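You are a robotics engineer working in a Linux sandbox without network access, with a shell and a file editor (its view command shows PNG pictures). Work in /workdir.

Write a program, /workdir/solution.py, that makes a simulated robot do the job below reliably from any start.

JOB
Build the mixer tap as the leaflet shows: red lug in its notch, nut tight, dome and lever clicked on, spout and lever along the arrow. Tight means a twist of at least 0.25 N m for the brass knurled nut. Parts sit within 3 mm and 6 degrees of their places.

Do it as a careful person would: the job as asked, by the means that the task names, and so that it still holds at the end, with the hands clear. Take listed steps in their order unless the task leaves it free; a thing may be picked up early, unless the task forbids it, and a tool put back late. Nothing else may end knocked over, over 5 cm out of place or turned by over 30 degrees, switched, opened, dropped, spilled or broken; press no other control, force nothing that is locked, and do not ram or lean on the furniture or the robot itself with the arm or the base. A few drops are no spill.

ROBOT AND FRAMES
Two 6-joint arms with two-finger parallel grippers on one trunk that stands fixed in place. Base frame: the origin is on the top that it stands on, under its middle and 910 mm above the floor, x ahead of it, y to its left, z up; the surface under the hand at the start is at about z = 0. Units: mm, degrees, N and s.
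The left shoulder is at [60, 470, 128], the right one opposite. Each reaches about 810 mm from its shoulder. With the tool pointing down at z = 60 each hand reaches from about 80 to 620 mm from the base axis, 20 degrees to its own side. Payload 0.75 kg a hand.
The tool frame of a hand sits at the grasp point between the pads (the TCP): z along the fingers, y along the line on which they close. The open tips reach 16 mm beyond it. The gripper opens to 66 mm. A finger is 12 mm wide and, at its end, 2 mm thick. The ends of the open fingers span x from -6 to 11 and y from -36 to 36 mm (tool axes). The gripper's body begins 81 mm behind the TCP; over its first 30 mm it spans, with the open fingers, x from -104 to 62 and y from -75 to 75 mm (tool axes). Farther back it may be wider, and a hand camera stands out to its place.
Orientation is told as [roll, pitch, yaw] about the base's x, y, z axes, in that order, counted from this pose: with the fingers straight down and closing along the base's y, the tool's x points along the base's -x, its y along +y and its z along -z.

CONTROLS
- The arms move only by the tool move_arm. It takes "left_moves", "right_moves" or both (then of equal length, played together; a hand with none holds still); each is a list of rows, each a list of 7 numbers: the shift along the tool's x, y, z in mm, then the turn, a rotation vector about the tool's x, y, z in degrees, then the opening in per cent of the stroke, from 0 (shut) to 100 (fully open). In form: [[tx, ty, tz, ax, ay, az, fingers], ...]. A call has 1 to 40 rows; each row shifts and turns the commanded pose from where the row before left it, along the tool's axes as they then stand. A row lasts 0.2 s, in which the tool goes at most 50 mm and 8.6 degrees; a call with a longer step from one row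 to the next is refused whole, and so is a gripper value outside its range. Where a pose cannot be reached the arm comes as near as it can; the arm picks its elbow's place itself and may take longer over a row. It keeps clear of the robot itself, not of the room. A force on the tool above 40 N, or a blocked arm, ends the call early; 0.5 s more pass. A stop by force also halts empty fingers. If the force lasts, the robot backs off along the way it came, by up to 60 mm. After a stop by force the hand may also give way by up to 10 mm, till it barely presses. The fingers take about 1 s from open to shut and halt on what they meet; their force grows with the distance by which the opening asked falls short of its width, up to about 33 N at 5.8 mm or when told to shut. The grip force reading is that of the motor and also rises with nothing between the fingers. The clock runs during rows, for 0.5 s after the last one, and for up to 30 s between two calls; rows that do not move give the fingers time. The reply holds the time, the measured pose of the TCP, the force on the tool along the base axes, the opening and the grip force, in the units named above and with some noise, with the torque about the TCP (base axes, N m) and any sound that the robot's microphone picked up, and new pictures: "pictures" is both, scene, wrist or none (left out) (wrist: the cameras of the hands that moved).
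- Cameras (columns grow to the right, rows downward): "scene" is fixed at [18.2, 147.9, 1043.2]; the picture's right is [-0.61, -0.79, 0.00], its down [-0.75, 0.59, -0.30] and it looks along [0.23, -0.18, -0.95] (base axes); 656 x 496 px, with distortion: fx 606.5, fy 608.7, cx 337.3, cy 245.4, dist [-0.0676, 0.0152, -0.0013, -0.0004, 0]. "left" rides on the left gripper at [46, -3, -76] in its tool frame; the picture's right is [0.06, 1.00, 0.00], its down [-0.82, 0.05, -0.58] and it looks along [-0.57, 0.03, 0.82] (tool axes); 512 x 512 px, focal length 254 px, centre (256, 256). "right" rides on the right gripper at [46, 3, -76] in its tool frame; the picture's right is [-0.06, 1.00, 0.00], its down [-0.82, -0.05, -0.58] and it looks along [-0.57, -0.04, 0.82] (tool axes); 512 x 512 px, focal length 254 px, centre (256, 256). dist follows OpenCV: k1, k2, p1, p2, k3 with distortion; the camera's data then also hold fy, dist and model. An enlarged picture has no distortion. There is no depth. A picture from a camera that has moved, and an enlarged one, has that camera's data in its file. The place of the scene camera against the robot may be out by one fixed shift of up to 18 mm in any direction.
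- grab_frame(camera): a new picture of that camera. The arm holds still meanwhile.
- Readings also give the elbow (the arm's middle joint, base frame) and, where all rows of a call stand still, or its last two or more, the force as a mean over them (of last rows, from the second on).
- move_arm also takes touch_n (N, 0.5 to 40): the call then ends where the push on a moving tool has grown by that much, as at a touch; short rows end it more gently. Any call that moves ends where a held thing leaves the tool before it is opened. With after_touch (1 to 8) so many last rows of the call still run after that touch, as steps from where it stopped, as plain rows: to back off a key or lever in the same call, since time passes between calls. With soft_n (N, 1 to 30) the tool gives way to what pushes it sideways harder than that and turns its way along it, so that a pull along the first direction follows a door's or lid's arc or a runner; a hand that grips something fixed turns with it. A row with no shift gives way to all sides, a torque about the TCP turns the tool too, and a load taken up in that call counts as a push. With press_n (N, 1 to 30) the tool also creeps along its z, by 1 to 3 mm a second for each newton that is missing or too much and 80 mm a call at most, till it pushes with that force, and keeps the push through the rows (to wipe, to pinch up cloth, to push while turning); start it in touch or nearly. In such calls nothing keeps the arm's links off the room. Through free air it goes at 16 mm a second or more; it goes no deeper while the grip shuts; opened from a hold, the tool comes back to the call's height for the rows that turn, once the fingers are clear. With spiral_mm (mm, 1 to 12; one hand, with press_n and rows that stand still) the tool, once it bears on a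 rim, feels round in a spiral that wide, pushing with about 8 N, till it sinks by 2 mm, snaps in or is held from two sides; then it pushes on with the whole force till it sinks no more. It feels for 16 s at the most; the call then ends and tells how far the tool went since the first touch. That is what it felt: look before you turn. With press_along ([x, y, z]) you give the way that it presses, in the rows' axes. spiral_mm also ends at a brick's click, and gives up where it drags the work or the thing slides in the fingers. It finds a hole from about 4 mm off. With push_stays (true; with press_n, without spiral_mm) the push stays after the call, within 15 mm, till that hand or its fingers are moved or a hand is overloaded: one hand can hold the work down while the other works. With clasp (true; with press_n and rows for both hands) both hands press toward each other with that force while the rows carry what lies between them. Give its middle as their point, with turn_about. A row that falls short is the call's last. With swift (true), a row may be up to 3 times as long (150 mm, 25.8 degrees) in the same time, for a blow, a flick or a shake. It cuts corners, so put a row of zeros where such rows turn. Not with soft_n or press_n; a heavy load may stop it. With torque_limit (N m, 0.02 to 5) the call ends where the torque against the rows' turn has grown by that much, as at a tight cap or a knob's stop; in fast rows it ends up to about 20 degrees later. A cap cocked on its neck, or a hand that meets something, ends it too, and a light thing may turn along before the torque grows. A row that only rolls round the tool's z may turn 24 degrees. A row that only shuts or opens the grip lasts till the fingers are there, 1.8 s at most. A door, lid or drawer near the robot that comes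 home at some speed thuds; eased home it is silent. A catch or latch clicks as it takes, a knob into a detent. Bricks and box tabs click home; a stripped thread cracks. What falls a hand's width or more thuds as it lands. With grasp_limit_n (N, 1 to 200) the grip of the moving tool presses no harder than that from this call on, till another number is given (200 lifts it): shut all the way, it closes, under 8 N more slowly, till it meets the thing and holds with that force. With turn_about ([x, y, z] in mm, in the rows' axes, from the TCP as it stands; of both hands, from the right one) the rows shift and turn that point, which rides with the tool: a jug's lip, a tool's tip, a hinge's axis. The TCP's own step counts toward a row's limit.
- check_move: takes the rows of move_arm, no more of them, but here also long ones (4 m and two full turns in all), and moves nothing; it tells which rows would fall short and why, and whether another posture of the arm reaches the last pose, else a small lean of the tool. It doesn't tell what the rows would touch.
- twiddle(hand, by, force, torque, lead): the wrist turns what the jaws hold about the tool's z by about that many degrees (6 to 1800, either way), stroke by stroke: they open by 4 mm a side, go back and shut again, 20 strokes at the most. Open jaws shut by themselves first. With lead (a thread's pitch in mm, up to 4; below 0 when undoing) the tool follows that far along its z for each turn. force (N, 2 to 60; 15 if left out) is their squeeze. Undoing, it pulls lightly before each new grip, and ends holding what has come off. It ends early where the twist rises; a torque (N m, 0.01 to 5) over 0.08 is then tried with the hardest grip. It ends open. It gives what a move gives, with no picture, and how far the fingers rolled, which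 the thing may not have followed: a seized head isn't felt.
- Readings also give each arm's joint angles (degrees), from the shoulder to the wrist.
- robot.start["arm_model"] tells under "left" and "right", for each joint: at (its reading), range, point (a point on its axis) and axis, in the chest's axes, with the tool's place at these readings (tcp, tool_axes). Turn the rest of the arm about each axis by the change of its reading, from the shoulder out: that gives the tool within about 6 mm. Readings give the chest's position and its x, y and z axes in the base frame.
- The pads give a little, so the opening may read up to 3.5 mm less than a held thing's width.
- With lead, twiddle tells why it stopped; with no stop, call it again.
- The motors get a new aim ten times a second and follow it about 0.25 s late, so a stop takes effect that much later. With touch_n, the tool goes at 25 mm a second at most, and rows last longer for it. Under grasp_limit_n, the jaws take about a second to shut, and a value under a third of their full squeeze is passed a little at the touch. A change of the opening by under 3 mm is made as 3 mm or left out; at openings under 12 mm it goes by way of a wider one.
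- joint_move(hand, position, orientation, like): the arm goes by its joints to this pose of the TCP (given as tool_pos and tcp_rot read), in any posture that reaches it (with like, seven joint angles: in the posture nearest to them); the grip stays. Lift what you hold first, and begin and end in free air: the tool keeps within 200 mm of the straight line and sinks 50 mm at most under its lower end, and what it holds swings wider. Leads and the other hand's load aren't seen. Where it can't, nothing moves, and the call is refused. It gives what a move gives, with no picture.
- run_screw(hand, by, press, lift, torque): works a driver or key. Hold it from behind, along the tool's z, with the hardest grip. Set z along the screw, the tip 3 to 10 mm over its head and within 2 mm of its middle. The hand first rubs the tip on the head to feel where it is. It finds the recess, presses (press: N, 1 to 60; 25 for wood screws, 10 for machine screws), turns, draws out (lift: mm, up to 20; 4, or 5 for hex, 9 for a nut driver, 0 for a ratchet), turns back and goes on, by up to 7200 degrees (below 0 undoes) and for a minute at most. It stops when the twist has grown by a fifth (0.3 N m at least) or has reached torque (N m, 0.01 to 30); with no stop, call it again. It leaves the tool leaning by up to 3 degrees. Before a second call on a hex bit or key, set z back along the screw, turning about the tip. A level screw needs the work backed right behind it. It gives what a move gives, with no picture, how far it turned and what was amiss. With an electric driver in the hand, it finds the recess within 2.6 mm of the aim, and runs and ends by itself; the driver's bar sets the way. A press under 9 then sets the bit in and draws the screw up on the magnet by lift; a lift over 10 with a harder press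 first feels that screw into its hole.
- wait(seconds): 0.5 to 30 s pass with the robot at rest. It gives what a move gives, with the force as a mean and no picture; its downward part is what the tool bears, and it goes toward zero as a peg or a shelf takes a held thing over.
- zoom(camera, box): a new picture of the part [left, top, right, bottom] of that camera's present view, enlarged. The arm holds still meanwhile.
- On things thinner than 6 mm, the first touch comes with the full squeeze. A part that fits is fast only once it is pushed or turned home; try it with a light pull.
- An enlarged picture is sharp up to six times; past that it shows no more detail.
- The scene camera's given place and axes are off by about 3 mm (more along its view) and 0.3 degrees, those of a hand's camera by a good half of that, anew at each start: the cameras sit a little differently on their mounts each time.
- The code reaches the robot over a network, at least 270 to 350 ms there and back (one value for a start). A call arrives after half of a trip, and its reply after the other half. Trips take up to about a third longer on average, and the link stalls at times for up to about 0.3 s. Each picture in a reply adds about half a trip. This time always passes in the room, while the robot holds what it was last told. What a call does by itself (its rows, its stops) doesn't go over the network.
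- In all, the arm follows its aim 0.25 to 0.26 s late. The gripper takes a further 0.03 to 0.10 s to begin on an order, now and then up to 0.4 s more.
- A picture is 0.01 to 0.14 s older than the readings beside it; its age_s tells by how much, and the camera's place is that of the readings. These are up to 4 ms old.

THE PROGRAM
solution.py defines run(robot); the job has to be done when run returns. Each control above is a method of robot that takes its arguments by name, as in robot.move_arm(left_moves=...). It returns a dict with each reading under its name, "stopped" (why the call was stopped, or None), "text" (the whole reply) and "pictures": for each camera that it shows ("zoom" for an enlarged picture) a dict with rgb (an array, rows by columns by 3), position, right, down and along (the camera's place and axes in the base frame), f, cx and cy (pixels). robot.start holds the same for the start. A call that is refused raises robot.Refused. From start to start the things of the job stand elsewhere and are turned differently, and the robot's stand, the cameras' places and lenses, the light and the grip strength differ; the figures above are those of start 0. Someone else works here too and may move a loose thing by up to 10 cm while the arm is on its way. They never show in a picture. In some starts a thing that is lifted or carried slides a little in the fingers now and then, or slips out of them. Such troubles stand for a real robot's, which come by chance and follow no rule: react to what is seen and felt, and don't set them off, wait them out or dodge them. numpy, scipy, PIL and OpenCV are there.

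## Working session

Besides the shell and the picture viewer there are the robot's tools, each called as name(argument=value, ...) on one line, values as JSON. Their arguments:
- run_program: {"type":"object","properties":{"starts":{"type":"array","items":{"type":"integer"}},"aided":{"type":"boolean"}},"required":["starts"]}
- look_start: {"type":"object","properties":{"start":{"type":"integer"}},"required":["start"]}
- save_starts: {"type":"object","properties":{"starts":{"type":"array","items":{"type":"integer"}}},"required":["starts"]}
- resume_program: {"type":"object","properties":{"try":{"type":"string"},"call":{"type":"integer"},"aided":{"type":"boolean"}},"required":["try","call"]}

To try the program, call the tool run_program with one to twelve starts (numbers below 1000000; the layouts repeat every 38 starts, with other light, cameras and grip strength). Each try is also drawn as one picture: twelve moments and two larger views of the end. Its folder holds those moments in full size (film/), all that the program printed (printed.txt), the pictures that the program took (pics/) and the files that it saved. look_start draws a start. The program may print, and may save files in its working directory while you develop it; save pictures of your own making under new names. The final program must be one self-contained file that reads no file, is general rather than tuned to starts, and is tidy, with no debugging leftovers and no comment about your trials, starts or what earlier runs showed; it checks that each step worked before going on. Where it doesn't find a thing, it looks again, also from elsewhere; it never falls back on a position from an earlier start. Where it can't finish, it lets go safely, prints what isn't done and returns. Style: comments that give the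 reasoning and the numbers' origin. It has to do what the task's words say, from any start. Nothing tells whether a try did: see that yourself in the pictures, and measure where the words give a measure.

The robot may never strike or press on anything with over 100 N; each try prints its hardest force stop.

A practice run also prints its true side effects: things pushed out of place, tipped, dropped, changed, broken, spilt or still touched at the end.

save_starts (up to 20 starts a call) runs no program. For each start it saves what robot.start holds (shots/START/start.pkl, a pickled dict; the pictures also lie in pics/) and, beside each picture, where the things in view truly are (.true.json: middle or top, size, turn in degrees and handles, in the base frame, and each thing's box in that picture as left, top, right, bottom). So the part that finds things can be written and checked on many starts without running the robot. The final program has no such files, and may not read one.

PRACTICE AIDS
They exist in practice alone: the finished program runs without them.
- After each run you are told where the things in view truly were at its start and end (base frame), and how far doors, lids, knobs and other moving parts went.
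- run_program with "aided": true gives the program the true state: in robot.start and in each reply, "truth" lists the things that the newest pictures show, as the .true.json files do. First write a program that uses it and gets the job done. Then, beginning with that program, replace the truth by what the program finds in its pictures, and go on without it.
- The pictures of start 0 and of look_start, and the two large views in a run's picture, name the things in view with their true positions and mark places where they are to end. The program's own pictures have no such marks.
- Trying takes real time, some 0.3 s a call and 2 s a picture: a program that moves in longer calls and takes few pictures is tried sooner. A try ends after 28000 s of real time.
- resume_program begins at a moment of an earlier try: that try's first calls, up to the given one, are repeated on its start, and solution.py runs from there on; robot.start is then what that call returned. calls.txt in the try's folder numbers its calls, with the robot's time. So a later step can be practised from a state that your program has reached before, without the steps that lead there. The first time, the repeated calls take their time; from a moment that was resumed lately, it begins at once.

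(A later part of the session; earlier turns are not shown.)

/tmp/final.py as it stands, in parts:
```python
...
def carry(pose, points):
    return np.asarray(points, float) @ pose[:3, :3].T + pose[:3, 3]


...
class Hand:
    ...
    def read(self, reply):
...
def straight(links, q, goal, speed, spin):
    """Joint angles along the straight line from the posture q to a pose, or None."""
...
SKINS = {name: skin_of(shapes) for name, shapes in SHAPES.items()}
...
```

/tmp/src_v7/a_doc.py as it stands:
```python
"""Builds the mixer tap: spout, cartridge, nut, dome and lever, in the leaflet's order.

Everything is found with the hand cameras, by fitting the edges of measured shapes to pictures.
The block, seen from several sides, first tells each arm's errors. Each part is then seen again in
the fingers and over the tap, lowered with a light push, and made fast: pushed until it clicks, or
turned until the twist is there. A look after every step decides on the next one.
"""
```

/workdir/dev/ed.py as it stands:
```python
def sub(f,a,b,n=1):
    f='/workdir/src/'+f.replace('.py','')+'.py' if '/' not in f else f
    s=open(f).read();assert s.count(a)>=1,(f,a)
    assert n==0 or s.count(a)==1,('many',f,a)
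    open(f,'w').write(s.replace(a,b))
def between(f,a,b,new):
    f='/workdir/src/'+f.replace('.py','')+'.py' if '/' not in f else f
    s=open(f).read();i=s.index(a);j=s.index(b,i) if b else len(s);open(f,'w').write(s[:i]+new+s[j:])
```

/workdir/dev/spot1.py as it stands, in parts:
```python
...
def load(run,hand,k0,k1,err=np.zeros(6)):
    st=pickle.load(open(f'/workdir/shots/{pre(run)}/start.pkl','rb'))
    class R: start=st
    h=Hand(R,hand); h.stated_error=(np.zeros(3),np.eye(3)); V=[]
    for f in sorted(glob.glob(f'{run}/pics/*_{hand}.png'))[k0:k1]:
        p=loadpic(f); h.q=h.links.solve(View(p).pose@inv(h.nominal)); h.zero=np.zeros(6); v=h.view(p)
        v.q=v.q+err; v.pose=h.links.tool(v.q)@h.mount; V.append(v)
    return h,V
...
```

```bash
cd /workdir && sed -n 150,470p src/k_job.py
```

```text
        seat = inv(self.poses["block"]) @ pose
        self.seated.pop(name, None)
        if np.hypot(*seat[:2, 3]) < 25 and tilt(seat) < 40:
            self.seated[name] = seat

    def engaged(self, name, seat):
        """Whether a part at this pose in the block's axes needs no more than pushing or turning."""
        low = SEATS[name].meets - 4 if name == "spout" else SEATS[name].rests + 3.5
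        in_line = name not in ("cartridge", "lever") or abs(yaw(seat)) < 12
        # A nut that hangs on the cartridge's collar is cocked by 6 degrees or more.
        level = tilt(seat) < (3 + self.tries / 2 if name == "nut" else 14)
        return seat[2, 3] < low and np.hypot(*seat[:2, 3]) < 5 and level and in_line

    def is_home(self, name):
        """Heights in pictures are good to 1 or 2 mm only, so the click and the twist decide. The
        cartridge stands 7 mm higher while its lug is on the rim."""
        seat = self.seated.get(name)
        if seat is None or name in HEADED and abs(yaw(seat)) > (5.5 if name == "cartridge" else 6):
            return False
        above = seat[2, 3] - SEATS[name].home
        return above < 3.5 if name == "cartridge" else above < 6 and name in self.fast

    # -- taking and leaving ---------------------------------------------------------------------
    def check_grip(self, hand):
        # The pads give, so the opening reads up to 3.5 mm less than the width.
        if not max(hand.grasp.width - 6, 1) < hand.gap < hand.grasp.width + 5:
            raise Missing(hand.load)

    def take(self, hand, name, grasp):
        """Closes the fingers on the part, after a last look from just short of it."""
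        hand.opening = grasp.opening
        tool = self.poses[name] @ grasp.tool
        self.attempt = hand, tool
        self.go(hand, tool @ shift(z=-45))
        self.note(name, self.refit(hand, name, self.poses[name], 2, 1.5))
        tool = self.poses[name] @ grasp.tool
        hand.settle(tool @ shift(z=-35), 1.5)
        # On the part itself the fingertips would land 10 mm short or more; later, it is what lies under it.
        if not hand.line(tool, 8, touch_n=22):
            hand.settle(tool, 1.2)
        elif np.linalg.norm((tool - hand.pose)[:3, 3]) > 5:
            log(' short by', untwist(inv(hand.pose) @ tool))  #DBG
            raise Trouble(f"the fingers meet something short of the {name}")
        else: log(' touched at', untwist(inv(hand.pose) @ tool))  #DBG
        self.shut(hand, name, grasp)

    def shut(self, hand, name, grasp):
        hand.grip(0 if grasp.width < grasp.opening else grasp.opening)
        log(' shut', name, txt(hand))  #DBG
        hand.load, hand.grasp, hand.hold = name, grasp, inv(hand.pose) @ self.poses[name]
        self.check_grip(hand)

    def lift_clear(self, hand):
        """How far to lift the part just taken: 30 mm, or until a swing can no longer scrape it along
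        what stood beside it. The spout's far end is known to some 10 mm only."""
        solids, points = self.room.solids([hand.load]), carry(hand.pose @ hand.hold, SKINS[hand.load])
        for mm in range(30, 91, 15):
            if clear_of(solids, points + mm * Z).min() > 15 and straight(
                    hand.links, hand.joints, shift(z=mm) @ hand.pose, 8, 3):
                log(' lift', mm)  #DBG
                return mm
        log(' lift none')  #DBG
        return 30

    def release(self, hand, sink=0.0):
        """Lets go of the part and draws the fingers back. They first sink by so many mm where the
        part would otherwise stay lying on one of them."""
        self.note(hand.load, shift(z=-sink) @ hand.pose @ hand.hold)
        hand.load = None
        hand.grip(STROKE if sink else hand.grasp.opening)
        if sink:
            hand.line(shift(z=-sink) @ hand.pose, 5)
        self.back_off(hand, 80 if sink else 45)

    def back_off(self, hand, mm=45):
        for away in (hand.pose @ shift(z=-mm), hand.pose @ shift(z=-45)):
            if straight(hand.links, hand.joints, away, 8, 3) is not None:
                hand.line(away, 8)
                return
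        hand.rise(40)

    def set_down(self, hand, pose):
        """Stands the held part at a pose on the top, the board or the block. It may have slid
        down in the fingers, so the way down ends at a touch."""
        self.go(hand, shift(z=28) @ pose @ inv(hand.hold))
        if not hand.line(shift(z=7) @ pose @ inv(hand.hold), 4, touch_n=10):
            hand.settle(shift(z=7) @ pose @ inv(hand.hold), 2.0)
        for _ in range(6):
            height = hand.pose[2, 3]
            hand.press(-Z, 2, 6)
            if height - hand.pose[2, 3] < 1.5:
                break
        self.release(hand)

    def put_back(self, hand):
        """Sets the held part down where it was taken, after a look at how it hangs: let go askew, it
        would topple and roll. If it has swung, the hand may have room only elsewhere or with the
        part on its side; as a last resort the hand goes back the way it came."""
        name, pose = hand.load, self.poses[hand.load]

        def cost(way):
            reach = Reach(self.room, hand, floor=floor_under(name, way.poses[-1]))
            return way.cost + reach.cost((at @ inv(hand.hold) for at in way.poses), hand.grasp.opening)

        with suppress(Missing):
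            hand.hold = inv(hand.pose) @ self.refit(hand, name, hand.pose @ hand.hold, 2, 3)
        if hand.swung or hand.shuns(pose @ inv(hand.hold)):
            ways = [Way(extra, [shift(z=28) @ end, end])
                    for extra, end in ((40, pose @ hand.grasp.tool @ hand.hold), (0, pose))]
            ways += self.ways_aside(name, frame(pose[:3, 3]) @ DOWN @ hand.hold)
            pose = min(ways, key=cost).poses[-1]
            log('put back', name, cost(ways[0]), cost(ways[1]), min(map(cost, ways)), len(ways), pose[:3, 3], tilt(pose), 'lean', angle_between((pose @ inv(hand.hold))[:3, 2], -Z))  #DBG
        try:
            self.set_down(hand, pose)
        except Trouble:
            hand.barred.append(pose @ inv(hand.hold))  # another place is chosen next
            raise

    def nudge(self, name):
        """Slides a part that cannot be taken where it lies. It weighs 3 N at the most, so a push
        well over the joints' friction means that it is stuck."""
        if not self.inspect(name, [self.poses[name]]):
            return
        hand, first, last = choose_nudge(self.room, name)
        hand.opening = 0.0
        hand.barred.append(first)  # should this not help, another push is chosen next
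        self.go(hand, first @ shift(z=-45))
        hand.settle(first @ shift(z=-35), 2.0)
        if not hand.line(first, 8, touch_n=10):
            hand.settle(first, 2.0)
            hand.line(last, 4, touch_n=10)
            went = (hand.pose - first)[:3, 3] * [1, 1, 0]
            self.note(name, frame(went - 10 * unit(went)) @ self.poses[name])
            hand.line(frame(-8 * unit(went)) @ hand.pose, 4)
        self.back_off(hand, 90)  # to where the gripper's body was: there the fingers can open
        hand.grip(STROKE)

    # -- bringing a part to the tap -------------------------------------------------------------
    def swivel_room(self):
        """The headings of the spout, in steps of 15 degrees, from which it swivels to the arrow
        without striking anything. They may pass 180 degrees, where the long way round is free."""
        solids = self.room.solids(["block", "spout"])
        free = [0]
        for step in (15, -15):
            for angle in range(step, 22 * step, step):
                if min(clear_of(solids, carry(self.on_axis(z, angle), SKINS["spout"])).min()
                       for z in (9, 100)) < 28:
                    break
                free.append(angle)
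        return free

    def ways_home(self, name):
        """A part may go on at another heading than its last one, and be taken afresh there."""
        seat = SEATS[name]
        angles = {"spout": self.swivel_room, "lever": lambda: [0]}.get(name, lambda: range(-180, 180, 15))()
        return [Way(3 + abs(angle) / 90 if angle and name in HEADED else 0,
                    [self.on_axis(z, angle) for z in (seat.clear + 12, max(seat.home, 28))]) for angle in angles]

    def lever_grasps(self, reach):
        """The ten grasps with which this hand best puts the lever on, each as (cost, reach, tool)."""
        there, way = Reach(self.room, reach.hand, ["lever"], at_tap=True), self.ways_home("lever")[0]
        return sorted(((grasp.cost + there.cost(at @ grasp.tool for at in way.poses), reach, grasp.tool)
                       for grasp in grasps("lever")), key=lambda option: option[0])[:10]

    def ways_aside(self, name, pose):
        """Where no grasp serves both here and on the tap, the part is first set down in a better
        pose: upright, or lying where a slanted hand can take it. An overturned one is laid on its
        side. The lever's blade bars the way from there, so it is leant on its rim, and let fall
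        upright: its centre of gravity is 15 mm high and 22 mm from that rim, which allows 55 degrees."""
        block = self.poses["block"]
        stances = [(0, UPRIGHT)]
        if name == "spout":  # it does not stand upright without its rest
            stances = [(cost, ROLLED[side * roll]) for cost, roll in ((8, 90), (10, 120)) for side in (1, -1)]
        elif tilt(pose) > 125:
            stances = [(8, SIDE @ turn(Z, angle)) for angle in (45, 135)]
        elif tilt(pose) > 55 and name == "lever":
            stances = [(0, turn(X, angle)) for angle in (35, -35)]
        elif tilt(pose) > 55:
            stances += [(8, frame_zx((0, 0, 0), pose[:3, 2] * [1, 1, 0], pose[:3, 0]))]
        if name == "lever":
            stances += [(25, frame(axes=pose[:3, :3]))]  # as a last resort, out of a corner as it lies
        # The top is known to be there only between the part and the block, and a little beside.
        # The board may lie on it; the last millimetres are felt.
        middle = middle_of(name, pose) * [1, 1, 0] + BOARD_TOP * Z
        places = [(0, frame(middle))] + [
            (1 + far / 150, frame(middle + far * heading(bearing(block[:3, 3] - middle) + angle)))
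            for far in (90, 180) for angle in range(-80, 81, 40)]
        if name in ROUND:
            places += [(0, block @ shift(x, y)) for x in (75, 135) for y in (54, -54)]
        solids = self.room.solids([name, "block"]) + placed(SHAPES["block"][1:], block)
        reaches = [Reach(self.room, hand, [name]) for hand in self.hands]
        onward = []
        if name == "lever":  # its heading on the tap leaves few grasps, so it may have to change hands
            onward = [option for reach in reaches for option in self.lever_grasps(reach)]
            places += [(2, frame(middle + share * (block[:3, 3] - middle) * [1, 1, 0] + aside * X))
                       for share in (0.55, 0.7) for aside in (-70, 0, 70)]
        ways = []
        for (cost, stance), (far, place), angle in itertools.product(stances, places, range(-180, 180, 15)):
            end = place @ turn(Z, angle) @ resting(name, stance, 0)
            points, change = carry(end, SKINS[name]), untwist(inv(pose) @ end)
            on_block = place[2, 3] > 30
            if (np.linalg.norm(change[:3]) < 80 and np.linalg.norm(change[3:]) < 40 or on_block and cost
                    or clear_of(solids, points).min() < 8
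                    or not on_block and clear_of(placed(SHAPES["block"][:1], block), points + 30 * Z).min() < 20):
                continue
            if cost and name in ROUND:  # it has to be taken again, slanting from its top
                cost += min(reach.cost([end @ across(GRIPS[name][1], bearing(end[2, :2]) + side, lean)])
                            for reach in reaches for side, lean in ((0, 45), (180, -45)))
            elif onward and stance is UPRIGHT:
                cost += min(20, *(later + reach.cost([end @ tool]) for later, reach, tool in onward))
            if cost < np.inf:
                ways.append(Way(cost + far, [shift(z=28) @ end, end]))
        return sorted(ways, key=lambda way: way.cost)

    def mount(self, name):
        """Takes the part and puts it onto the tap, or at least into a better pose."""
        cost, choice = choose_grasp(self.room, name, self.ways_home(name), False)
        aside = False
        # Over 12, hand and arm would be cramped. A standing lever easily changes hands, and the cost
        # of that includes its way onto the tap.
        stands = name == "lever" and tilt(self.poses[name]) < 45
        if cost > (6 if stands else 12):
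            other_cost, other = choose_grasp(self.room, name, self.ways_aside(name, self.poses[name]), True)
            better = other_cost < cost - 1 if stands else other_cost < cost + 3 and name not in self.set_aside
            if other is not None and (choice is None or better):
                choice, aside = other, True
        if choice is None:
            return self.nudge(name)
        hand, grasp, way = choice
        self.take(hand, name, grasp)
        was_on = self.seated.pop(name, None)
        hand.rise(self.lift_clear(hand) if was_on is None else max(SEATS[name].clear + 10 - was_on[2, 3], 15))
        self.refit_hold(hand)
        if aside:
            self.set_aside.add(name)
            return self.set_down(hand, way.poses[-1])
        # A part that has slid by 10 mm hangs by its very end, and would swing on the way.
        slid = np.linalg.norm(carry(hand.hold @ grasp.tool, PADS) - PADS)
        log(' slid', name, slid)  #DBG
        if slid > 10 and name != "spout" and was_on is None and self.tries < 10:
            print(f"The {name} has slid in the fingers; taking it afresh.")
            return self.put_back(hand)
        angle = yaw(inv(self.poses["block"]) @ way.poses[-1])
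        by_tube = name == "spout" and grasp.width < 30
        snaps = hand.snaps
        for _ in range(3):
            self.hover(hand, angle, by_tube)
            if self.hang(hand, angle) if by_tube else self.sink(hand, angle):
                break
            hand.rise(max(SEATS[name].clear + 12 - self.held(hand)[2, 3], 10))
        else:
            hand.barred.append(hand.pose)  # another grasp or heading is chosen next
            raise Trouble(f"the {name} does not go down")
        if by_tube:
            # The spout stays cocked where it is let go, or slides down; the fingers allow for both.
            return self.release(hand, sink=max(self.held(hand)[2, 3] - 30, 0.5))
        if name == "nut":  # its flange may bear on the cartridge's collar, 2 mm short of the thread
            self.press(hand, 6, 5, spiral_mm=2)
        if name in ("dome", "lever") and grasp.cost < 1.5:  # the spout's heading is measured first
            self.click(hand, snaps)
        self.press(hand, 1, 8)
        self.release(hand)

    def hover(self, hand, angle, by_tube):
        """Brings the held part over the tap, sees both in the same posture, and lines them up. With
        a grip on the spout's tube a finger hides most of the tap, which is then first seen from a
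        way back."""
        seat = SEATS[hand.load]

        def aim(z):
            tools = [self.on_axis(at, angle) @ inv(hand.hold) for at in (z, max(seat.home, 28))]
            if hand.swung and Reach(self.room, hand, at_tap=True).cost(tools) == np.inf:
                raise Trouble(f"the {hand.load} has swung too far in the fingers")
            return tools[0]

        def see_block(glimpse):
            view = hand.look(carry(self.poses["block"], TAP_TOP), 5)
            self.refit_block([view], placed(SHAPES[hand.load], hand.pose @ hand.hold), glimpse=glimpse)

        if by_tube:
            above, reach = aim(seat.clear + 20), Reach(self.room, hand)
            spots = [shift(*above[:2, :3] @ (x, 0, z)) @ above
                     for x, z in ((-110, -70), (-76, -68), (-110, -20), (-40, -100), (-50, -45))]
            for spot in [spot for spot in spots if reach.cost([spot], hand.gap) < 12][:1]:
                self.go(hand, spot)
                see_block(False)
        self.go(hand, aim(seat.clear + 12))
        for _ in range(3):
            self.refit_hold(hand)
            see_block(by_tube)
            off = np.hypot(*self.held(hand)[:2, 3])
            hand.settle(aim(seat.clear + 7), 1.2, hand.hold[:3, 3])
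            if off < 6:
                break
        hand.settle(aim(seat.meets + 3), 0.8, hand.hold[:3, 3])
        log(' above', untwist(self.held(hand)), txt(hand))  #DBG

    def hang(self, hand, angle):
        """Slips the spout's ring over the body, and gives whether it is well on. A grip on the tube
        bears little, so it pushes only to feel for the opening; looks tell if the ring goes along."""
        def height():
            self.refit_hold(hand)
            log(' hang', untwist(self.held(hand)), txt(hand))  #DBG
            return self.held(hand)[2, 3]

        hand.line(self.on_axis(90, angle) @ inv(hand.hold), 4)
        self.press(hand, 3, 5)
        if height() > 85:
            self.press(hand, 3, 5, spiral_mm=6)
            if height() > 85:
                return False
        for z in (74, 62):
            if self.held(hand)[2, 3] > z + 4:
                hand.line(self.on_axis(z, angle) @ inv(hand.hold), 5)
                if height() > z + 8:
                    break
        return self.held(hand)[2, 3] < 80

    def sink(self, hand, angle):
        """Lowers the held part with a light push, and gives whether it rests. Where it is held
        up, it feels round for the opening, or turns to and fro for the notch or the stem's square."""
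```

```bash
cd /workdir && diff -r /tmp/src_v7 src; wc -l src/*.py
```

```text
diff -r /tmp/src_v7/h_grasp.py src/h_grasp.py
67c67,68
<     rolls = [(((roll - 70) / 25) ** 2, roll) for roll in (50, 60, 70, 80, 90, 105)]
---
>     # Costs, and degrees from the tube's top. At 60 or less, half of that push would swing it between the pads.
>     rolls = [(4.6, 50), (2.2, 60), (0, 70), (0.2, 80), (0.6, 90), (2, 105)]
diff -r /tmp/src_v7/k_job.py src/k_job.py
56c56
<         # pose then fits by more than 0.5, while the expected one may still catch 0.3 of the edges.
---
>         # pose then fits by 0.4 or more, while the expected one may still catch 0.3 of the edges.
65c65
<             if shifted.score > max(fit.score + 0.15, 0.45):
---
>             if shifted.score > max(fit.score + 0.15, 0.35):
201a202,213
>     def lift_clear(self, hand):
>         """How far to lift the part just taken: 30 mm, or until a swing can no longer scrape it along
>         what stood beside it. The spout's far end is known to some 10 mm only."""
>         solids, points = self.room.solids([hand.load]), carry(hand.pose @ hand.hold, SKINS[hand.load])
>         for mm in range(30, 91, 15):
>             if clear_of(solids, points + mm * Z).min() > 15 and straight(
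>                     hand.links, hand.joints, shift(z=mm) @ hand.pose, 8, 3):
>                 log(' lift', mm)  #DBG
>                 return mm
>         log(' lift none')  #DBG
>         return 30
> 
369c381
<         hand.rise(30 if was_on is None else max(SEATS[name].clear + 10 - was_on[2, 3], 15))
---
>         hand.rise(self.lift_clear(hand) if was_on is None else max(SEATS[name].clear + 10 - was_on[2, 3], 15))
     7 src/a_doc.py
    92 src/a_geo.py
   190 src/b_shape.py
   155 src/c_fit.py
   296 src/d_arm.py
    52 src/e_parts.py
    53 src/f_calib.py
   129 src/g_room.py
   219 src/h_grasp.py
   198 src/i_search.py
   263 src/j_bench.py
   768 src/k_job.py
  2422 total
```

```bash
cd /workdir && python3 - <<'E'
exec(open('/workdir/dev/ed.py').read())
sub('k_job','''        what stood beside it. The spout's far end is known to some 10 mm only."""
        solids, points = self.room.solids([hand.load]), carry(hand.pose @ hand.hold, SKINS[hand.load])
''','''        what stood beside it. The spout's far end is known to some 10 mm only, other parts to 3 mm."""
        solids, points = self.room.solids([hand.load]), carry(hand.pose @ hand.hold, SKINS[hand.load])
        margin = 15 if hand.load == "spout" else 6
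''')
sub('k_job','''points + mm * Z).min() > 15 and straight(''','''points + mm * Z).min() > margin and straight(''')
E
python3 dev/final.py /workdir/solution.py; cp solution.py dev/final_v8.py; rm -rf /tmp/src_v8; cp -r src /tmp/src_v8; md5sum solution.py; wc -l solution.py; grep -n "DBG\|log(\|txt(\|open(\|truth" solution.py; diff dev/final_v7.py solution.py; python3 -m py_compile solution.py
```

```text
2388 lines; long: []
unused: ['_']
  local unused in hides {'eye'}
undefined: set()
e432a237b4304f6676bf75d4b9e18c8f  solution.py
2387 solution.py
336:            smooth = cv2.GaussianBlur(np.log(self.rgb.astype(np.float32) + 25), (0, 0), blur)
432:            merit = (np.log(np.minimum(total, 1) + 0.3) @ weight
1227:        self.logs = [cv2.GaussianBlur(np.log(view.rgb.astype(np.float32) + 25), (0, 0), 0.7)
1314:        colour = np.log(sample(view.rgb, pixels) + 25.0)
1341:        colour = np.log(sample(view.rgb, pixels) + 5.0)
1038c1038,1039
<     rolls = [(((roll - 70) / 25) ** 2, roll) for roll in (50, 60, 70, 80, 90, 105)]
---
>     # Costs, and degrees from the tube's top. At 60 or less, half of that push would swing it between the pads.
>     rolls = [(4.6, 50), (2.2, 60), (0, 70), (0.2, 80), (0.6, 90), (2, 105)]
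1699c1700
<         # pose then fits by more than 0.5, while the expected one may still catch 0.3 of the edges.
---
>         # pose then fits by 0.4 or more, while the expected one may still catch 0.3 of the edges.
1707c1708
<             if shifted.score > max(fit.score + 0.15, 0.45):
---
>             if shifted.score > max(fit.score + 0.15, 0.35):
1833a1835,1845
>     def lift_clear(self, hand):
>         """How far to lift the part just taken: 30 mm, or until a swing can no longer scrape it along
>         what stood beside it. The spout's far end is known to some 10 mm only, other parts to 3 mm."""
>         solids, points = self.room.solids([hand.load]), carry(hand.pose @ hand.hold, SKINS[hand.load])
>         margin = 15 if hand.load == "spout" else 6
>         for mm in range(30, 91, 15):
>             if clear_of(solids, points + mm * Z).min() > margin and straight(
>                     hand.links, hand.joints, shift(z=mm) @ hand.pose, 8, 3):
>                 return mm
>         return 30
> 
2000c2012
<         hand.rise(30 if was_on is None else max(SEATS[name].clear + 10 - was_on[2, 3], 15))
---
>         hand.rise(self.lift_clear(hand) if was_on is None else max(SEATS[name].clear + 10 - was_on[2, 3], 15))
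```

run_program(starts=[1134,1135,1136,1137,1138,1139])

```text
start 1134: the program ran to its end; ended at 938 s after 327 calls; force stops 1, the hardest at 43 N; side effects: none; picture: runs/084_start1134/film.png
truly, at the start (base frame, mm): tap body block middle [253.0, -28.0, 84.0], turned -88.0 degrees; tap cartridge middle [82.0, 76.0, 19.0], turned 92.0 degrees; swivel spout middle [266.0, -275.0, 30.0], turned 117.0 degrees; brass knurled nut middle [226.0, 282.0, 23.0], turned -178.0 degrees; chrome dome cover middle [290.0, 169.0, 36.0], turned -88.0 degrees; tap lever middle [392.0, 251.0, 28.0], turned 75.0 degrees; tap parts board middle [293.0, -26.0, 40.0], turned -88.0 degrees; tap leaflet middle [598.0, -102.0, 133.0], turned -83.0 degrees
truly, at the end (base frame, mm): tap body block middle [258.0, -32.0, 84.0], turned -88.0 degrees; tap cartridge middle [255.0, 27.0, 164.0], turned -88.0 degrees; swivel spout middle [261.0, -58.0, 133.0], turned -87.0 degrees; brass knurled nut middle [256.0, 28.0, 161.0], turned 164.0 degrees; chrome dome cover middle [256.0, 28.0, 157.0], turned -83.0 degrees; tap lever middle [259.0, -11.0, 205.0], turned -87.0 degrees
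The nut is tight at 0.54 N m.
The tap is built.

start 1135: the program ran to its end; ended at 1013 s after 367 calls; force stops 0; side effects: none; picture: runs/084_start1135/film.png
truly, at the start (base frame, mm): tap body block middle [194.0, -76.0, 80.0], turned -177.0 degrees; tap cartridge middle [147.0, 50.0, 42.0], turned -70.0 degrees; swivel spout middle [245.0, -226.0, 30.0], turned 22.0 degrees; brass knurled nut middle [240.0, 372.0, 14.0], turned -27.0 degrees; chrome dome cover middle [304.0, 101.0, 36.0], turned 155.0 degrees; tap lever middle [411.0, 373.0, 13.0], turned 90.0 degrees; tap parts board middle [290.0, -12.0, 40.0], turned -91.0 degrees; tap leaflet middle [595.0, -11.0, 133.0], turned -101.0 degrees
truly, at the end (base frame, mm): tap body block middle [198.0, -73.0, 80.0], turned -176.0 degrees; tap cartridge middle [254.0, -68.0, 163.0], turned -176.0 degrees; swivel spout middle [170.0, -74.0, 128.0], turned -176.0 degrees; brass knurled nut middle [255.0, -69.0, 160.0], turned 119.0 degrees; chrome dome cover middle [255.0, -69.0, 156.0], turned -165.0 degrees; tap lever middle [214.0, -71.0, 202.0], turned -177.0 degrees
The nut is tight at 0.51 N m.
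Trying again: stopped in row 6 (left hand): the held thing left the tool; the commanded pose is now the measured one.
The lever is not in the fingers.
The tap is built.

start 1136: the program ran to its end; ended at 909 s after 327 calls; force stops 0; side effects: none; picture: runs/084_start1136/film.png
truly, at the start (base frame, mm): tap body block middle [227.0, 10.0, 84.0], turned 11.0 degrees; tap cartridge middle [163.0, 177.0, 42.0], turned -68.0 degrees; swivel spout middle [189.0, -205.0, 33.0], turned 155.0 degrees; brass knurled nut middle [214.0, 297.0, 23.0], turned 72.0 degrees; chrome dome cover middle [233.0, 201.0, 36.0], turned -89.0 degrees; tap lever middle [356.0, 312.0, 28.0], turned 63.0 degrees; tap leaflet middle [536.0, -100.0, 133.0], turned -93.0 degrees; tap parts board middle [252.0, 17.0, 40.0], turned -90.0 degrees
truly, at the end (base frame, mm): tap body block middle [228.0, 8.0, 84.0], turned 11.0 degrees; tap cartridge middle [170.0, -6.0, 164.0], turned 11.0 degrees; swivel spout middle [254.0, 12.0, 133.0], turned 11.0 degrees; brass knurled nut middle [169.0, -4.0, 161.0], turned 7.0 degrees; chrome dome cover middle [169.0, -4.0, 157.0], turned -108.0 degrees; tap lever middle [207.0, 3.0, 205.0], turned 10.0 degrees
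The nut is tight at 0.52 N m.
The tap is built.

start 1137: the program ran to its end; ended at 1037 s after 376 calls; force stops 0; side effects: none; picture: runs/084_start1137/film.png
truly, at the start (base frame, mm): tap body block middle [276.0, 19.0, 84.0], turned 146.0 degrees; tap cartridge middle [193.0, 196.0, 42.0], turned -66.0 degrees; swivel spout middle [189.0, -194.0, 32.0], turned -171.0 degrees; brass knurled nut middle [218.0, 357.0, 22.0], turned 90.0 degrees; chrome dome cover middle [284.0, 205.0, 36.0], turned -91.0 degrees; tap lever middle [365.0, 345.0, 28.0], turned -4.0 degrees; tap parts board middle [275.0, 10.0, 40.0], turned -91.0 degrees; tap leaflet middle [600.0, 99.0, 133.0], turned -97.0 degrees
truly, at the end (base frame, mm): tap body block middle [282.0, 15.0, 84.0], turned 145.0 degrees; swivel spout middle [261.0, 30.0, 133.0], turned 145.0 degrees; chrome dome cover middle [331.0, -20.0, 157.0], turned -66.0 degrees; tap lever middle [300.0, 2.0, 205.0], turned 144.0 degrees
Trying again: the cartridge is not where it should be.
The nut is tight at 0.50 N m.
The tap is built.

start 1138: the program ran to its end; ended at 869 s after 307 calls; force stops 0; side effects: none; picture: runs/084_start1138/film.png
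truly, at the start (base frame, mm): tap body block middle [220.0, -11.0, 84.0], turned -28.0 degrees; tap cartridge middle [172.0, 167.0, 42.0], turned -72.0 degrees; swivel spout middle [312.0, -289.0, 27.0], turned -50.0 degrees; brass knurled nut middle [295.0, 366.0, 14.0], turned 43.0 degrees; chrome dome cover middle [140.0, 307.0, 33.0], turned 49.0 degrees; tap lever middle [422.0, 312.0, 31.0], turned -124.0 degrees; tap parts board middle [288.0, -11.0, 40.0], turned -93.0 degrees; tap leaflet middle [596.0, -94.0, 133.0], turned -90.0 degrees
truly, at the end (base frame, mm): tap body block middle [218.0, -9.0, 84.0], turned -29.0 degrees; tap cartridge middle [165.0, 18.0, 164.0], turned -29.0 degrees; swivel spout middle [241.0, -22.0, 133.0], turned -29.0 degrees; brass knurled nut middle [166.0, 20.0, 161.0], turned 25.0 degrees; chrome dome cover middle [166.0, 20.0, 157.0], turned 61.0 degrees; tap lever middle [199.0, 1.0, 205.0], turned -28.0 degrees
The nut is tight at 0.52 N m.
The tap is built.

start 1139: the program ran to its end; ended at 1060 s after 377 calls; force stops 0; side effects: none; picture: runs/084_start1139/film.png
truly, at the start (base frame, mm): tap body block middle [220.0, -35.0, 84.0], turned -111.0 degrees; tap cartridge middle [169.0, 213.0, 42.0], turned 56.0 degrees; swivel spout middle [314.0, -338.0, 25.0], turned -58.0 degrees; brass knurled nut middle [354.0, 234.0, 23.0], turned 114.0 degrees; chrome dome cover middle [311.0, 156.0, 36.0], turned -93.0 degrees; tap lever middle [232.0, 437.0, 19.0], turned 144.0 degrees; tap parts board middle [294.0, -38.0, 40.0], turned -93.0 degrees; tap leaflet middle [586.0, 20.0, 133.0], turned -94.0 degrees
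truly, at the end (base frame, mm): tap body block middle [224.0, -39.0, 84.0], turned -112.0 degrees; tap cartridge middle [246.0, 17.0, 164.0], turned -114.0 degrees; swivel spout middle [212.0, -62.0, 133.0], turned -114.0 degrees; brass knurled nut middle [247.0, 16.0, 161.0], turned -175.0 degrees; chrome dome cover middle [247.0, 16.0, 157.0], turned -114.0 degrees; tap lever middle [234.0, -19.0, 205.0], turned -111.0 degrees
The nut is tight at 0.51 N m.
Trying again: the lever is not where it should be.
The tap is built.
```

```bash
cd /workdir && md5sum solution.py dev/final_v8.py && ls runs/084_start1134 && cat runs/084_start1134/printed.txt && grep -n -i "stop" runs/084_start1134/calls.txt | cut -c1-260 | head -30
```

```text
e432a237b4304f6676bf75d4b9e18c8f  solution.py
e432a237b4304f6676bf75d4b9e18c8f  dev/final_v8.py
calls.txt
film
film.png
pics
printed.txt
solution.py
The nut is tight at 0.54 N m.
The tap is built.
```

View /workdir/runs/084_start1134/film.png

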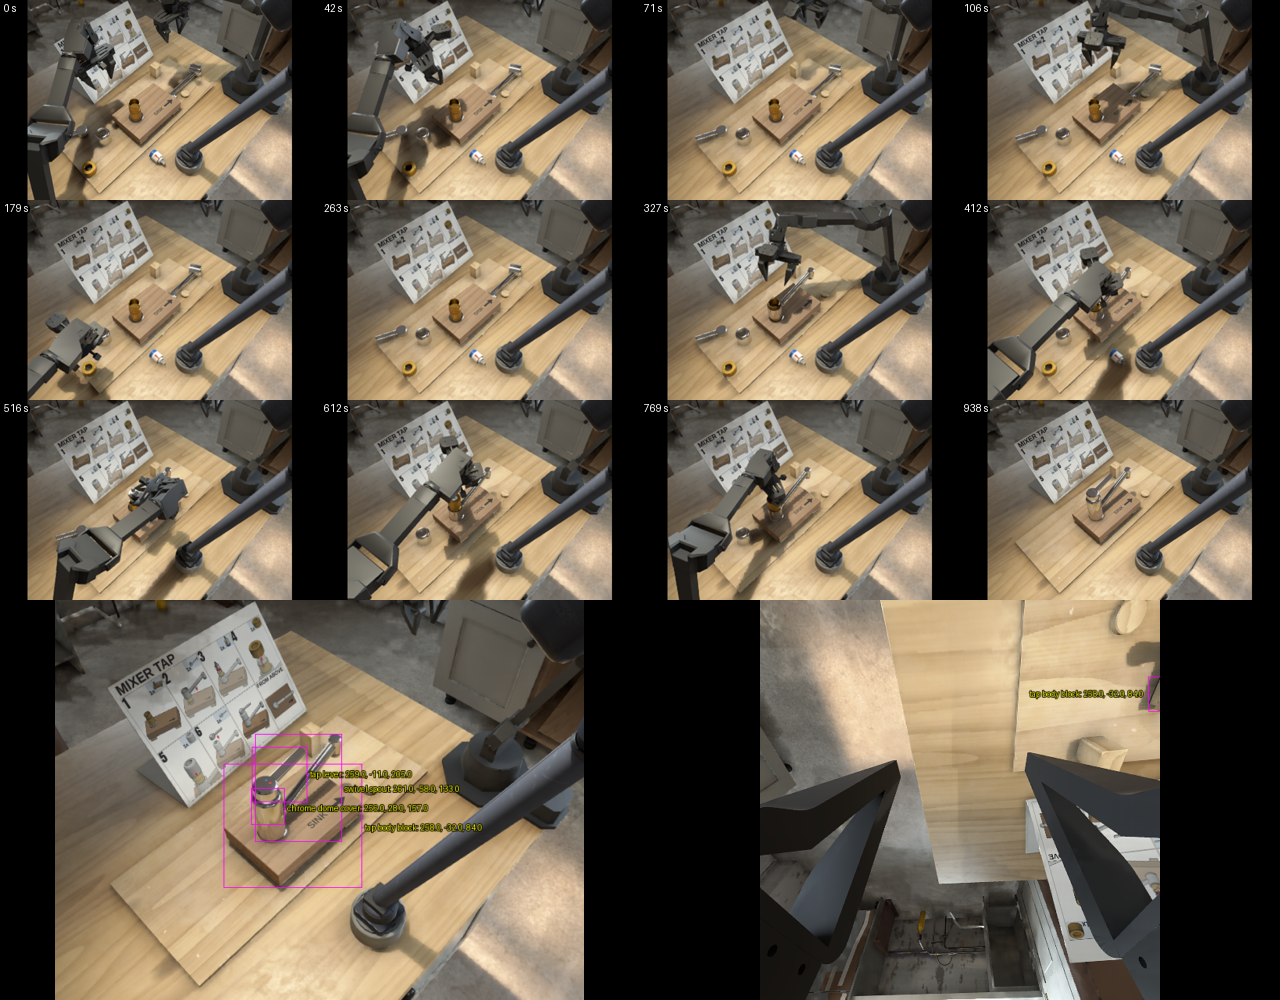

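```bash
cd /workdir && cut -c1-170 runs/084_start1134/calls.txt | sed -n '1,12p'; echo ...; grep -n "press_n" runs/084_start1134/calls.txt | cut -c1-200 | tail -50
```

```text
1 5.0 s move_arm
2 8.5 s move_arm
3 12.6 s move_arm
4 13.0 s grab_frame
5 15.7 s move_arm
6 16.0 s grab_frame
7 18.9 s move_arm
8 19.3 s grab_frame
9 22.0 s move_arm
10 22.3 s grab_frame
11 24.8 s move_arm
12 25.1 s grab_frame
...
```

```bash
cd /workdir && sed -n 470,768p src/k_job.py
```

```text
        """Lowers the held part with a light push, and gives whether it rests. Where it is held
        up, it feels round for the opening, or turns to and fro for the notch or the stem's square."""
        name, seat = hand.load, SEATS[hand.load]
        rests = seat.rests + 7 * (name == "cartridge" and abs(angle) > 1)  # the lug lies on the rim

        def above():
            return self.held(hand)[2, 3] - rests

        if self.held(hand)[2, 3] > seat.meets:
            hand.line(self.on_axis(seat.meets - 3, angle) @ inv(hand.hold), 4)
        stalls = 0
        while stalls < 3:
            before = above()
            # A push of 5 N lowers the hand by about 3 mm a row.
            self.press(hand, 5 + 2 * stalls, int(np.clip(before / 3 + 4, 5, 20)))
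            stalled = before - above() < 1
            if above() < (4.5 if stalled else 2.5):  # the readings' heights are good to 3 mm
                return True
            stalls += stalled
            if stalled and (name == "cartridge" and above() < 11 or name == "lever" and stalls == 2):
                for turned in (4 * stalls, -8 * stalls, 4 * stalls):
                    self.press(hand, 3, 3 * abs(turned) // 4 + 2, turned=turned)
                    if name == "cartridge" and abs(hand.torque[2]) > 0.3:
                        # The notch holds the lug, with some 4 degrees of play to either side.
                        self.press(hand, 3, 6, turned=-6 * np.sign(turned))
                        return True
            elif stalled:
                self.press(hand, 6, 5, spiral_mm=2 + stalls)
        return above() < 4.5

    # -- making it fast -------------------------------------------------------------------------
    def click(self, hand, snaps):
        """Pushes the part harder and harder until one more snap has been heard. The pads slide
        down chrome from about 20 N on; then the fingertips on its top get their turn."""
        name, start, hardest = hand.load, self.held(hand), 0.0
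        tips = hand.grasp.width == hand.grasp.opening
        down = hand.links.tool(hand.q)[:3, :3].T @ -self.poses["block"][:3, 2]
        for newtons in range(10, 66, 4):
            if hand.snaps > snaps or self.held(hand)[2, 3] < start[2, 3] - 7:  # a click takes 2 mm
                break
            if newtons <= 30:
                self.press(hand, newtons, 6)
            # Beyond what press_n gives, the command is led deeper, up to the robot's stop at 40 N.
            elif hand.move([np.r_[1.5 * down, 0, 0, 0]] + [np.zeros(6)] * 3):
                hardest = 40
                break
            hardest = max(hardest, hand.force[2])
            log('  click', newtons, untwist(self.held(hand)), txt(hand))  #DBG
        # What bears all that the robot can push has clicked before, or stands too high in the next look.
        if hand.snaps > snaps or tips and hardest > 34:
            self.fast.add(name)
        self.by_tips = name not in self.fast and not tips
        if self.held(hand)[2, 3] < SEATS[name].home - 3:
            hand.hold = inv(hand.pose) @ self.on_axis(SEATS[name].home, yaw(start))

    def push_top(self, name):
        """Clicks a part on with the fingertips."""
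        self.by_tips = False
        hand, grasp, _ = choose_stroke(self.room, name, tip_grasps(name), self.poses[name], 0)
        snaps = hand.snaps
        self.take(hand, name, grasp)
        del self.seated[name]
        self.press(hand, 6, 8)
        hand.hold = inv(hand.pose) @ self.poses[name]
        self.click(hand, snaps)
        self.press(hand, 1, 8)
        self.release(hand)

    def arc(self, hand, tool, degrees, lead=0.0, step=7.0):
        """Joint angles that carry this pose of the tool round the tap's axis."""
        block, path = self.poses["block"], [hand.joints]
        for angle in np.linspace(0, degrees, int(abs(degrees) / step) + 2)[1:]:
            about = block @ shift(z=lead * angle / 360) @ turn(Z, angle) @ inv(block)
            path.append(hand.links.solve(about @ tool, path[-1]))
            if hand.links.margin(path[-1]) < 0:
                raise Trouble("a turn is out of reach")
        return path[1:]

    def push_home(self, name):
        """Takes a part that sits on the tap, swivels it if it is the spout, and clicks it on."""
        angle, degrees = yaw(self.seated[name]), 0.0
        if name == "spout":
            free = self.swivel_room()
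            degrees = -min((angle, angle - 360 * np.sign(angle)), key=lambda a: abs(a) + 10 * max(
                a - max(free), min(free) - a, 0))
        options = [grasp for grasp in grasps(name) if grasp.cost < 3]
        hand, grasp, arc = choose_stroke(self.room, name, options, self.on_axis(SEATS[name].home, angle), degrees)
        snaps = hand.snaps
        self.take(hand, name, grasp)
        angle = yaw(self.seated.pop(name))
        # Above its seals the spout turns freely; on them it would drag the block along.
        z = max(self.held(hand)[2, 3], 25 if abs(arc) > 2 else 0)
        hand.settle(self.on_axis(z, angle) @ inv(hand.hold), 2.0, hand.hold[:3, 3])
        if name == "spout":
            hand.follow(self.arc(hand, self.on_axis(z, angle) @ inv(hand.hold), arc, step=3), spin=4, drag=0)
            hand.settle(self.on_axis(z, angle + arc) @ inv(hand.hold), 1.0, hand.hold[:3, 3])
        if not self.sink(hand, angle + arc):
            raise Trouble(f"the {name} does not go down")
        if arc == degrees:
            self.click(hand, snaps)
        self.press(hand, 1, 8)
        self.release(hand)

    def screw(self):
        """Runs the nut down in strokes, clockwise, and tightens it. Before each new grip the nut is
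        seen afresh, so that the fingers close round it and do not drag the block."""
        self.note("nut", self.poses["block"] @ shift(*self.seated["nut"][:3, 3]))
        options = [grasp for grasp in grasps("nut") if grasp.cost < 3]
        hand, grasp, arc = choose_stroke(self.room, "nut", options, self.poses["nut"], -300)
        self.take(hand, "nut", grasp)
        turned = 0.0
        while True:
            self.seated.pop("nut")
            start = self.held(hand)
            tool = self.on_axis(start[2, 3]) @ grasp.tool
            went = self.stroke(hand, tool, arc)
            turned -= went
            log(' stroke', round(went), round(turned), untwist(self.held(hand)), txt(hand))  #DBG
            # From its first thread to its seat the nut takes three turns.
            if "nut" in self.fast or turned > 5 * 360:
                break
            z = self.held(hand)[2, 3]
            hand.load = None
            hand.grip(STROKE)
            hand.follow(self.arc(hand, self.on_axis(z, went) @ grasp.tool, -went))
            seen = inv(self.poses["block"]) @ self.refit(hand, "nut", self.on_axis(z), 2, 1)
            self.set_block(self.poses["block"] @ shift(*seen[:2, 3]))
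            self.note("nut", self.on_axis(seen[2, 3]))
            hand.settle(self.poses["nut"] @ grasp.tool, 1.2)
            self.shut(hand, "nut", grasp)
        self.release(hand)

    def stroke(self, hand, tool, arc):
        """One stroke of the nut, slow enough that the stop on torque comes within 0.5 N m. Gives
        how far it went."""
        def resistance():
            return hand.torque @ self.poses["block"][:3, 2]

        went, first = 0.0, yaw(self.held(hand))
        while went > arc + 2:
            block = self.poses["block"]
            here = block @ shift(z=PITCH * went / 360) @ turn(Z, went) @ inv(block) @ tool
            part = max(arc - went, -75)
            stopped = hand.follow(self.arc(hand, here, part, PITCH, 2.4), drag=0, torque_limit=0.2)
            self.check_grip(hand)
            went += wrap(yaw(self.held(hand)) - first - went)
            log('  turned', round(went, 1), stopped, resistance(), untwist(self.held(hand))[:3], txt(hand))  #DBG
            if stopped or resistance() > 0.25:
                # The wrist gives a degree for 0.14 N m. If it is the seat, the hand stays behind.
                before = yaw(self.held(hand))
                for _ in range(14):
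                    if resistance() > TIGHT:
                        print(f"The nut is tight at {resistance():.2f} N m.")
                        self.fast.add("nut")
                        return went
                    if wrap(before - yaw(self.held(hand))) > 5:
                        break
                    hand.follow(self.arc(hand, hand.pose, -1.0))
                    log('   step', round(wrap(yaw(self.held(hand)) - first), 2), resistance(), txt(hand))  #DBG
                went += wrap(yaw(self.held(hand)) - first - went)
            if part > -75 and not stopped:
                break
        return went

    # -- the whole ------------------------------------------------------------------------------
    def advance(self, name):
        """One step toward having this part home, and a look at what came of it."""
        self.attempt = None
        if name not in self.poses:
            return self.find(name)
        if name not in self.seated or not self.engaged(name, self.seated[name]):
            self.mount(name)
        elif self.by_tips and (name != "spout" or abs(yaw(self.seated[name])) < 3):
            self.push_top(name)
        elif name == "nut":
            self.screw()
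        elif name == "cartridge":
            self.mount(name)
        else:
            self.push_home(name)
        self.look_at(name)

    def find(self, name):
        """Finds a part that has been moved or has fallen: near its last place, on the tap, all over."""
        if self.last_seen is None or not self.search_near(name, self.last_seen):
            self.troubles += 1
            self.note(name, self.on_axis(SEATS[name].rests))
            self.look_at(name)
            if name not in self.poses:
                self.search_all(name)
        self.note(name, self.poses[name])

    def look_at(self, name):
        """Looks where the part is believed to be, and forgets that place if it is not there."""
        if name in self.poses:
            self.last_seen = middle_of(name, self.poses[name])
        if name in self.seated:
            seat = self.seated[name]
            self.check(name)
            if name in self.fast:
                self.confirm_fast(name, seat)
        elif name in self.poses:
            self.fast.discard(name)
            self.inspect(name, [self.poses[name]])

    def confirm_fast(self, name, seat):
        """Chrome can deceive, so it takes three looks from different sides to overrule a click or a twist."""
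        for _ in range(2):
            if not self.is_home(name):
                self.troubles += 1
                self.note(name, self.poses["block"] @ seat)
                self.check(name)
        if not self.is_home(name):
            self.fast.discard(name)
            if name in self.seated and self.seated[name][2, 3] < SEATS[name].home + 6:
                raise Lost(f"the {name} has clicked on askew")

    def let_go(self):
        """Frees the hands after a trouble. A part that is still held stays on the tap if it is
        well on, and otherwise goes back to where it was taken."""
        for hand in self.hands:
            name = hand.load
            if name:
                pose, seat = hand.pose @ hand.hold, self.held(hand)
                over_tap = np.hypot(*seat[:2, 3]) < 8
                moved = pose[:3, 3] - self.poses[name][:3, 3]
                if hand.gap < max(hand.grasp.width - 12, 1):  # it has slipped out, and lies somewhere below
                    print(f"The {name} is not in the fingers.")
                    log('DROP', name, middle_of(name, pose).round())  #DBG
                    hand.load, self.last_seen = None, middle_of(name, pose)
                    if over_tap:
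                        self.note(name, pose)
                    elif np.linalg.norm(moved) > 45:
                        del self.poses[name]
                        hand.opening = STROKE  # in free air; open fingers hide less in the search
                elif over_tap and seat[2, 3] < SEATS[name].meets - 6 or np.linalg.norm(moved) < 8:
                    hand.press(-Z, 1, 8)
                    self.release(hand)
                    continue
                else:
                    hand.rise(20)
                    self.put_back(hand)
                    continue
            if not self.parked(hand):
                hand.grip(max(hand.opening, hand.gap + 10) if hand.opening < STROKE - 10 else STROKE)
                self.back_off(hand)

    def build(self, name):
        trouble, self.troubles, self.by_tips, self.last_seen = None, 0, False, None
        for hand in self.hands:
            hand.barred.clear()
        for self.tries in range(30):
            try:
                if trouble:
                    log('TROUBLE', repr(trouble))  #DBG
                    self.let_go()
                    self.recover(name, trouble)
                    trouble = None
                if self.is_home(name):
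                    return
                self.advance(name)
            except (Trouble, self.robot.Refused) as error:
                log(traceback.format_exc(limit=-3))  #DBG
                print(f"Trying again: {error}.")
                trouble = error
        raise Lost(f"the {name} is not home")

    def recover(self, name, trouble):
        """Bars the grasp that has failed, and looks again at whatever may have changed."""
        self.troubles += 1
        if self.attempt:
            self.attempt[0].barred.append(self.attempt[1])
        if isinstance(trouble, Missing) and trouble.args[0] == "block":
            self.find_block(min(self.hands, key=self.parked))
            self.refit_block(self.close_views(carry(self.poses["block"], TAP_TOP), 260, ["block", *self.seated]), [])
        self.look_at(name)

    def run(self):
        self.map_room(self.calibrate())
        for name in SEATS:
            log('=====', name, self.hands[0].reply['time_s'], self.hands[1].reply['time_s'])  #DBG
            self.build(name)


def run(robot):
    job = Job(robot)
    try:
        job.run()
        print("The tap is built.")
    except Exception as error:  # whatever the cause, the hands still have to let go and get clear
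        log(traceback.format_exc())  #DBG
        print(f"Stopped: {error}. Not done: {', '.join(name for name in SEATS if not job.is_home(name))}.")
    for _ in range(5):
        try:
            job.let_go()
            for hand in job.hands:
                job.park(hand)
            return
        except (Trouble, robot.Refused) as error:
```

```bash
cd /workdir && awk '{$1="";$2="";$3="";print}' runs/084_start1134/calls.txt | sort | uniq -c | sort -rn | head; tail -50 runs/084_start1134/calls.txt | tr '\n' ';'; ls runs/084_start1134/pics | tail -5; python3 -c "
import json,glob
f=sorted(glob.glob('runs/084_start1134/pics/*.json'))[-1];print(f,json.load(open(f)))"
```

```text
    249    move_arm
     60    zoom
     18    grab_frame
278 832.1 s move_arm;279 833.4 s move_arm;280 835.5 s move_arm;281 836.8 s move_arm;282 838.0 s move_arm;283 839.6 s move_arm;284 844.0 s move_arm;285 850.8 s move_arm;286 852.7 s move_arm;287 854.8 s move_arm;288 856.9 s move_arm;289 858.9 s move_arm;290 861.4 s move_arm;291 863.1 s move_arm;292 865.4 s move_arm;293 868.5 s move_arm;294 868.9 s zoom;295 873.1 s move_arm;296 873.5 s zoom;297 878.3 s move_arm;298 878.6 s zoom;299 880.9 s move_arm;300 883.4 s move_arm;301 885.2 s move_arm;302 887.4 s move_arm;303 888.9 s move_arm;304 889.3 s zoom;305 896.5 s move_arm;306 896.9 s zoom;307 897.8 s zoom;308 899.5 s move_arm;309 900.8 s move_arm;310 902.1 s move_arm;311 903.4 s move_arm;312 904.6 s move_arm;313 906.2 s move_arm;314 908.2 s move_arm;315 910.4 s move_arm;316 912.5 s move_arm;317 914.5 s move_arm;318 917.0 s move_arm;319 918.7 s move_arm;320 921.0 s move_arm;321 922.9 s move_arm;322 923.3 s zoom;323 927.6 s move_arm;324 927.9 s zoom;325 930.0 s move_arm;326 932.3 s move_arm;327 938.2 s move_arm;347_zoom.png
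363_zoom.json
363_zoom.png
365_zoom.json
365_zoom.png
runs/084_start1134/pics/365_zoom.json {'position': [146.3, 60.0, 342.3], 'right': [0.403, 0.9138, 0.0509], 'down': [0.3476, -0.2044, 0.9151], 'along': [0.8466, -0.3511, -0.4], 'f': 323.4, 'cx': 252.2, 'cy': 326.0, 'age_s': 0.029}
```

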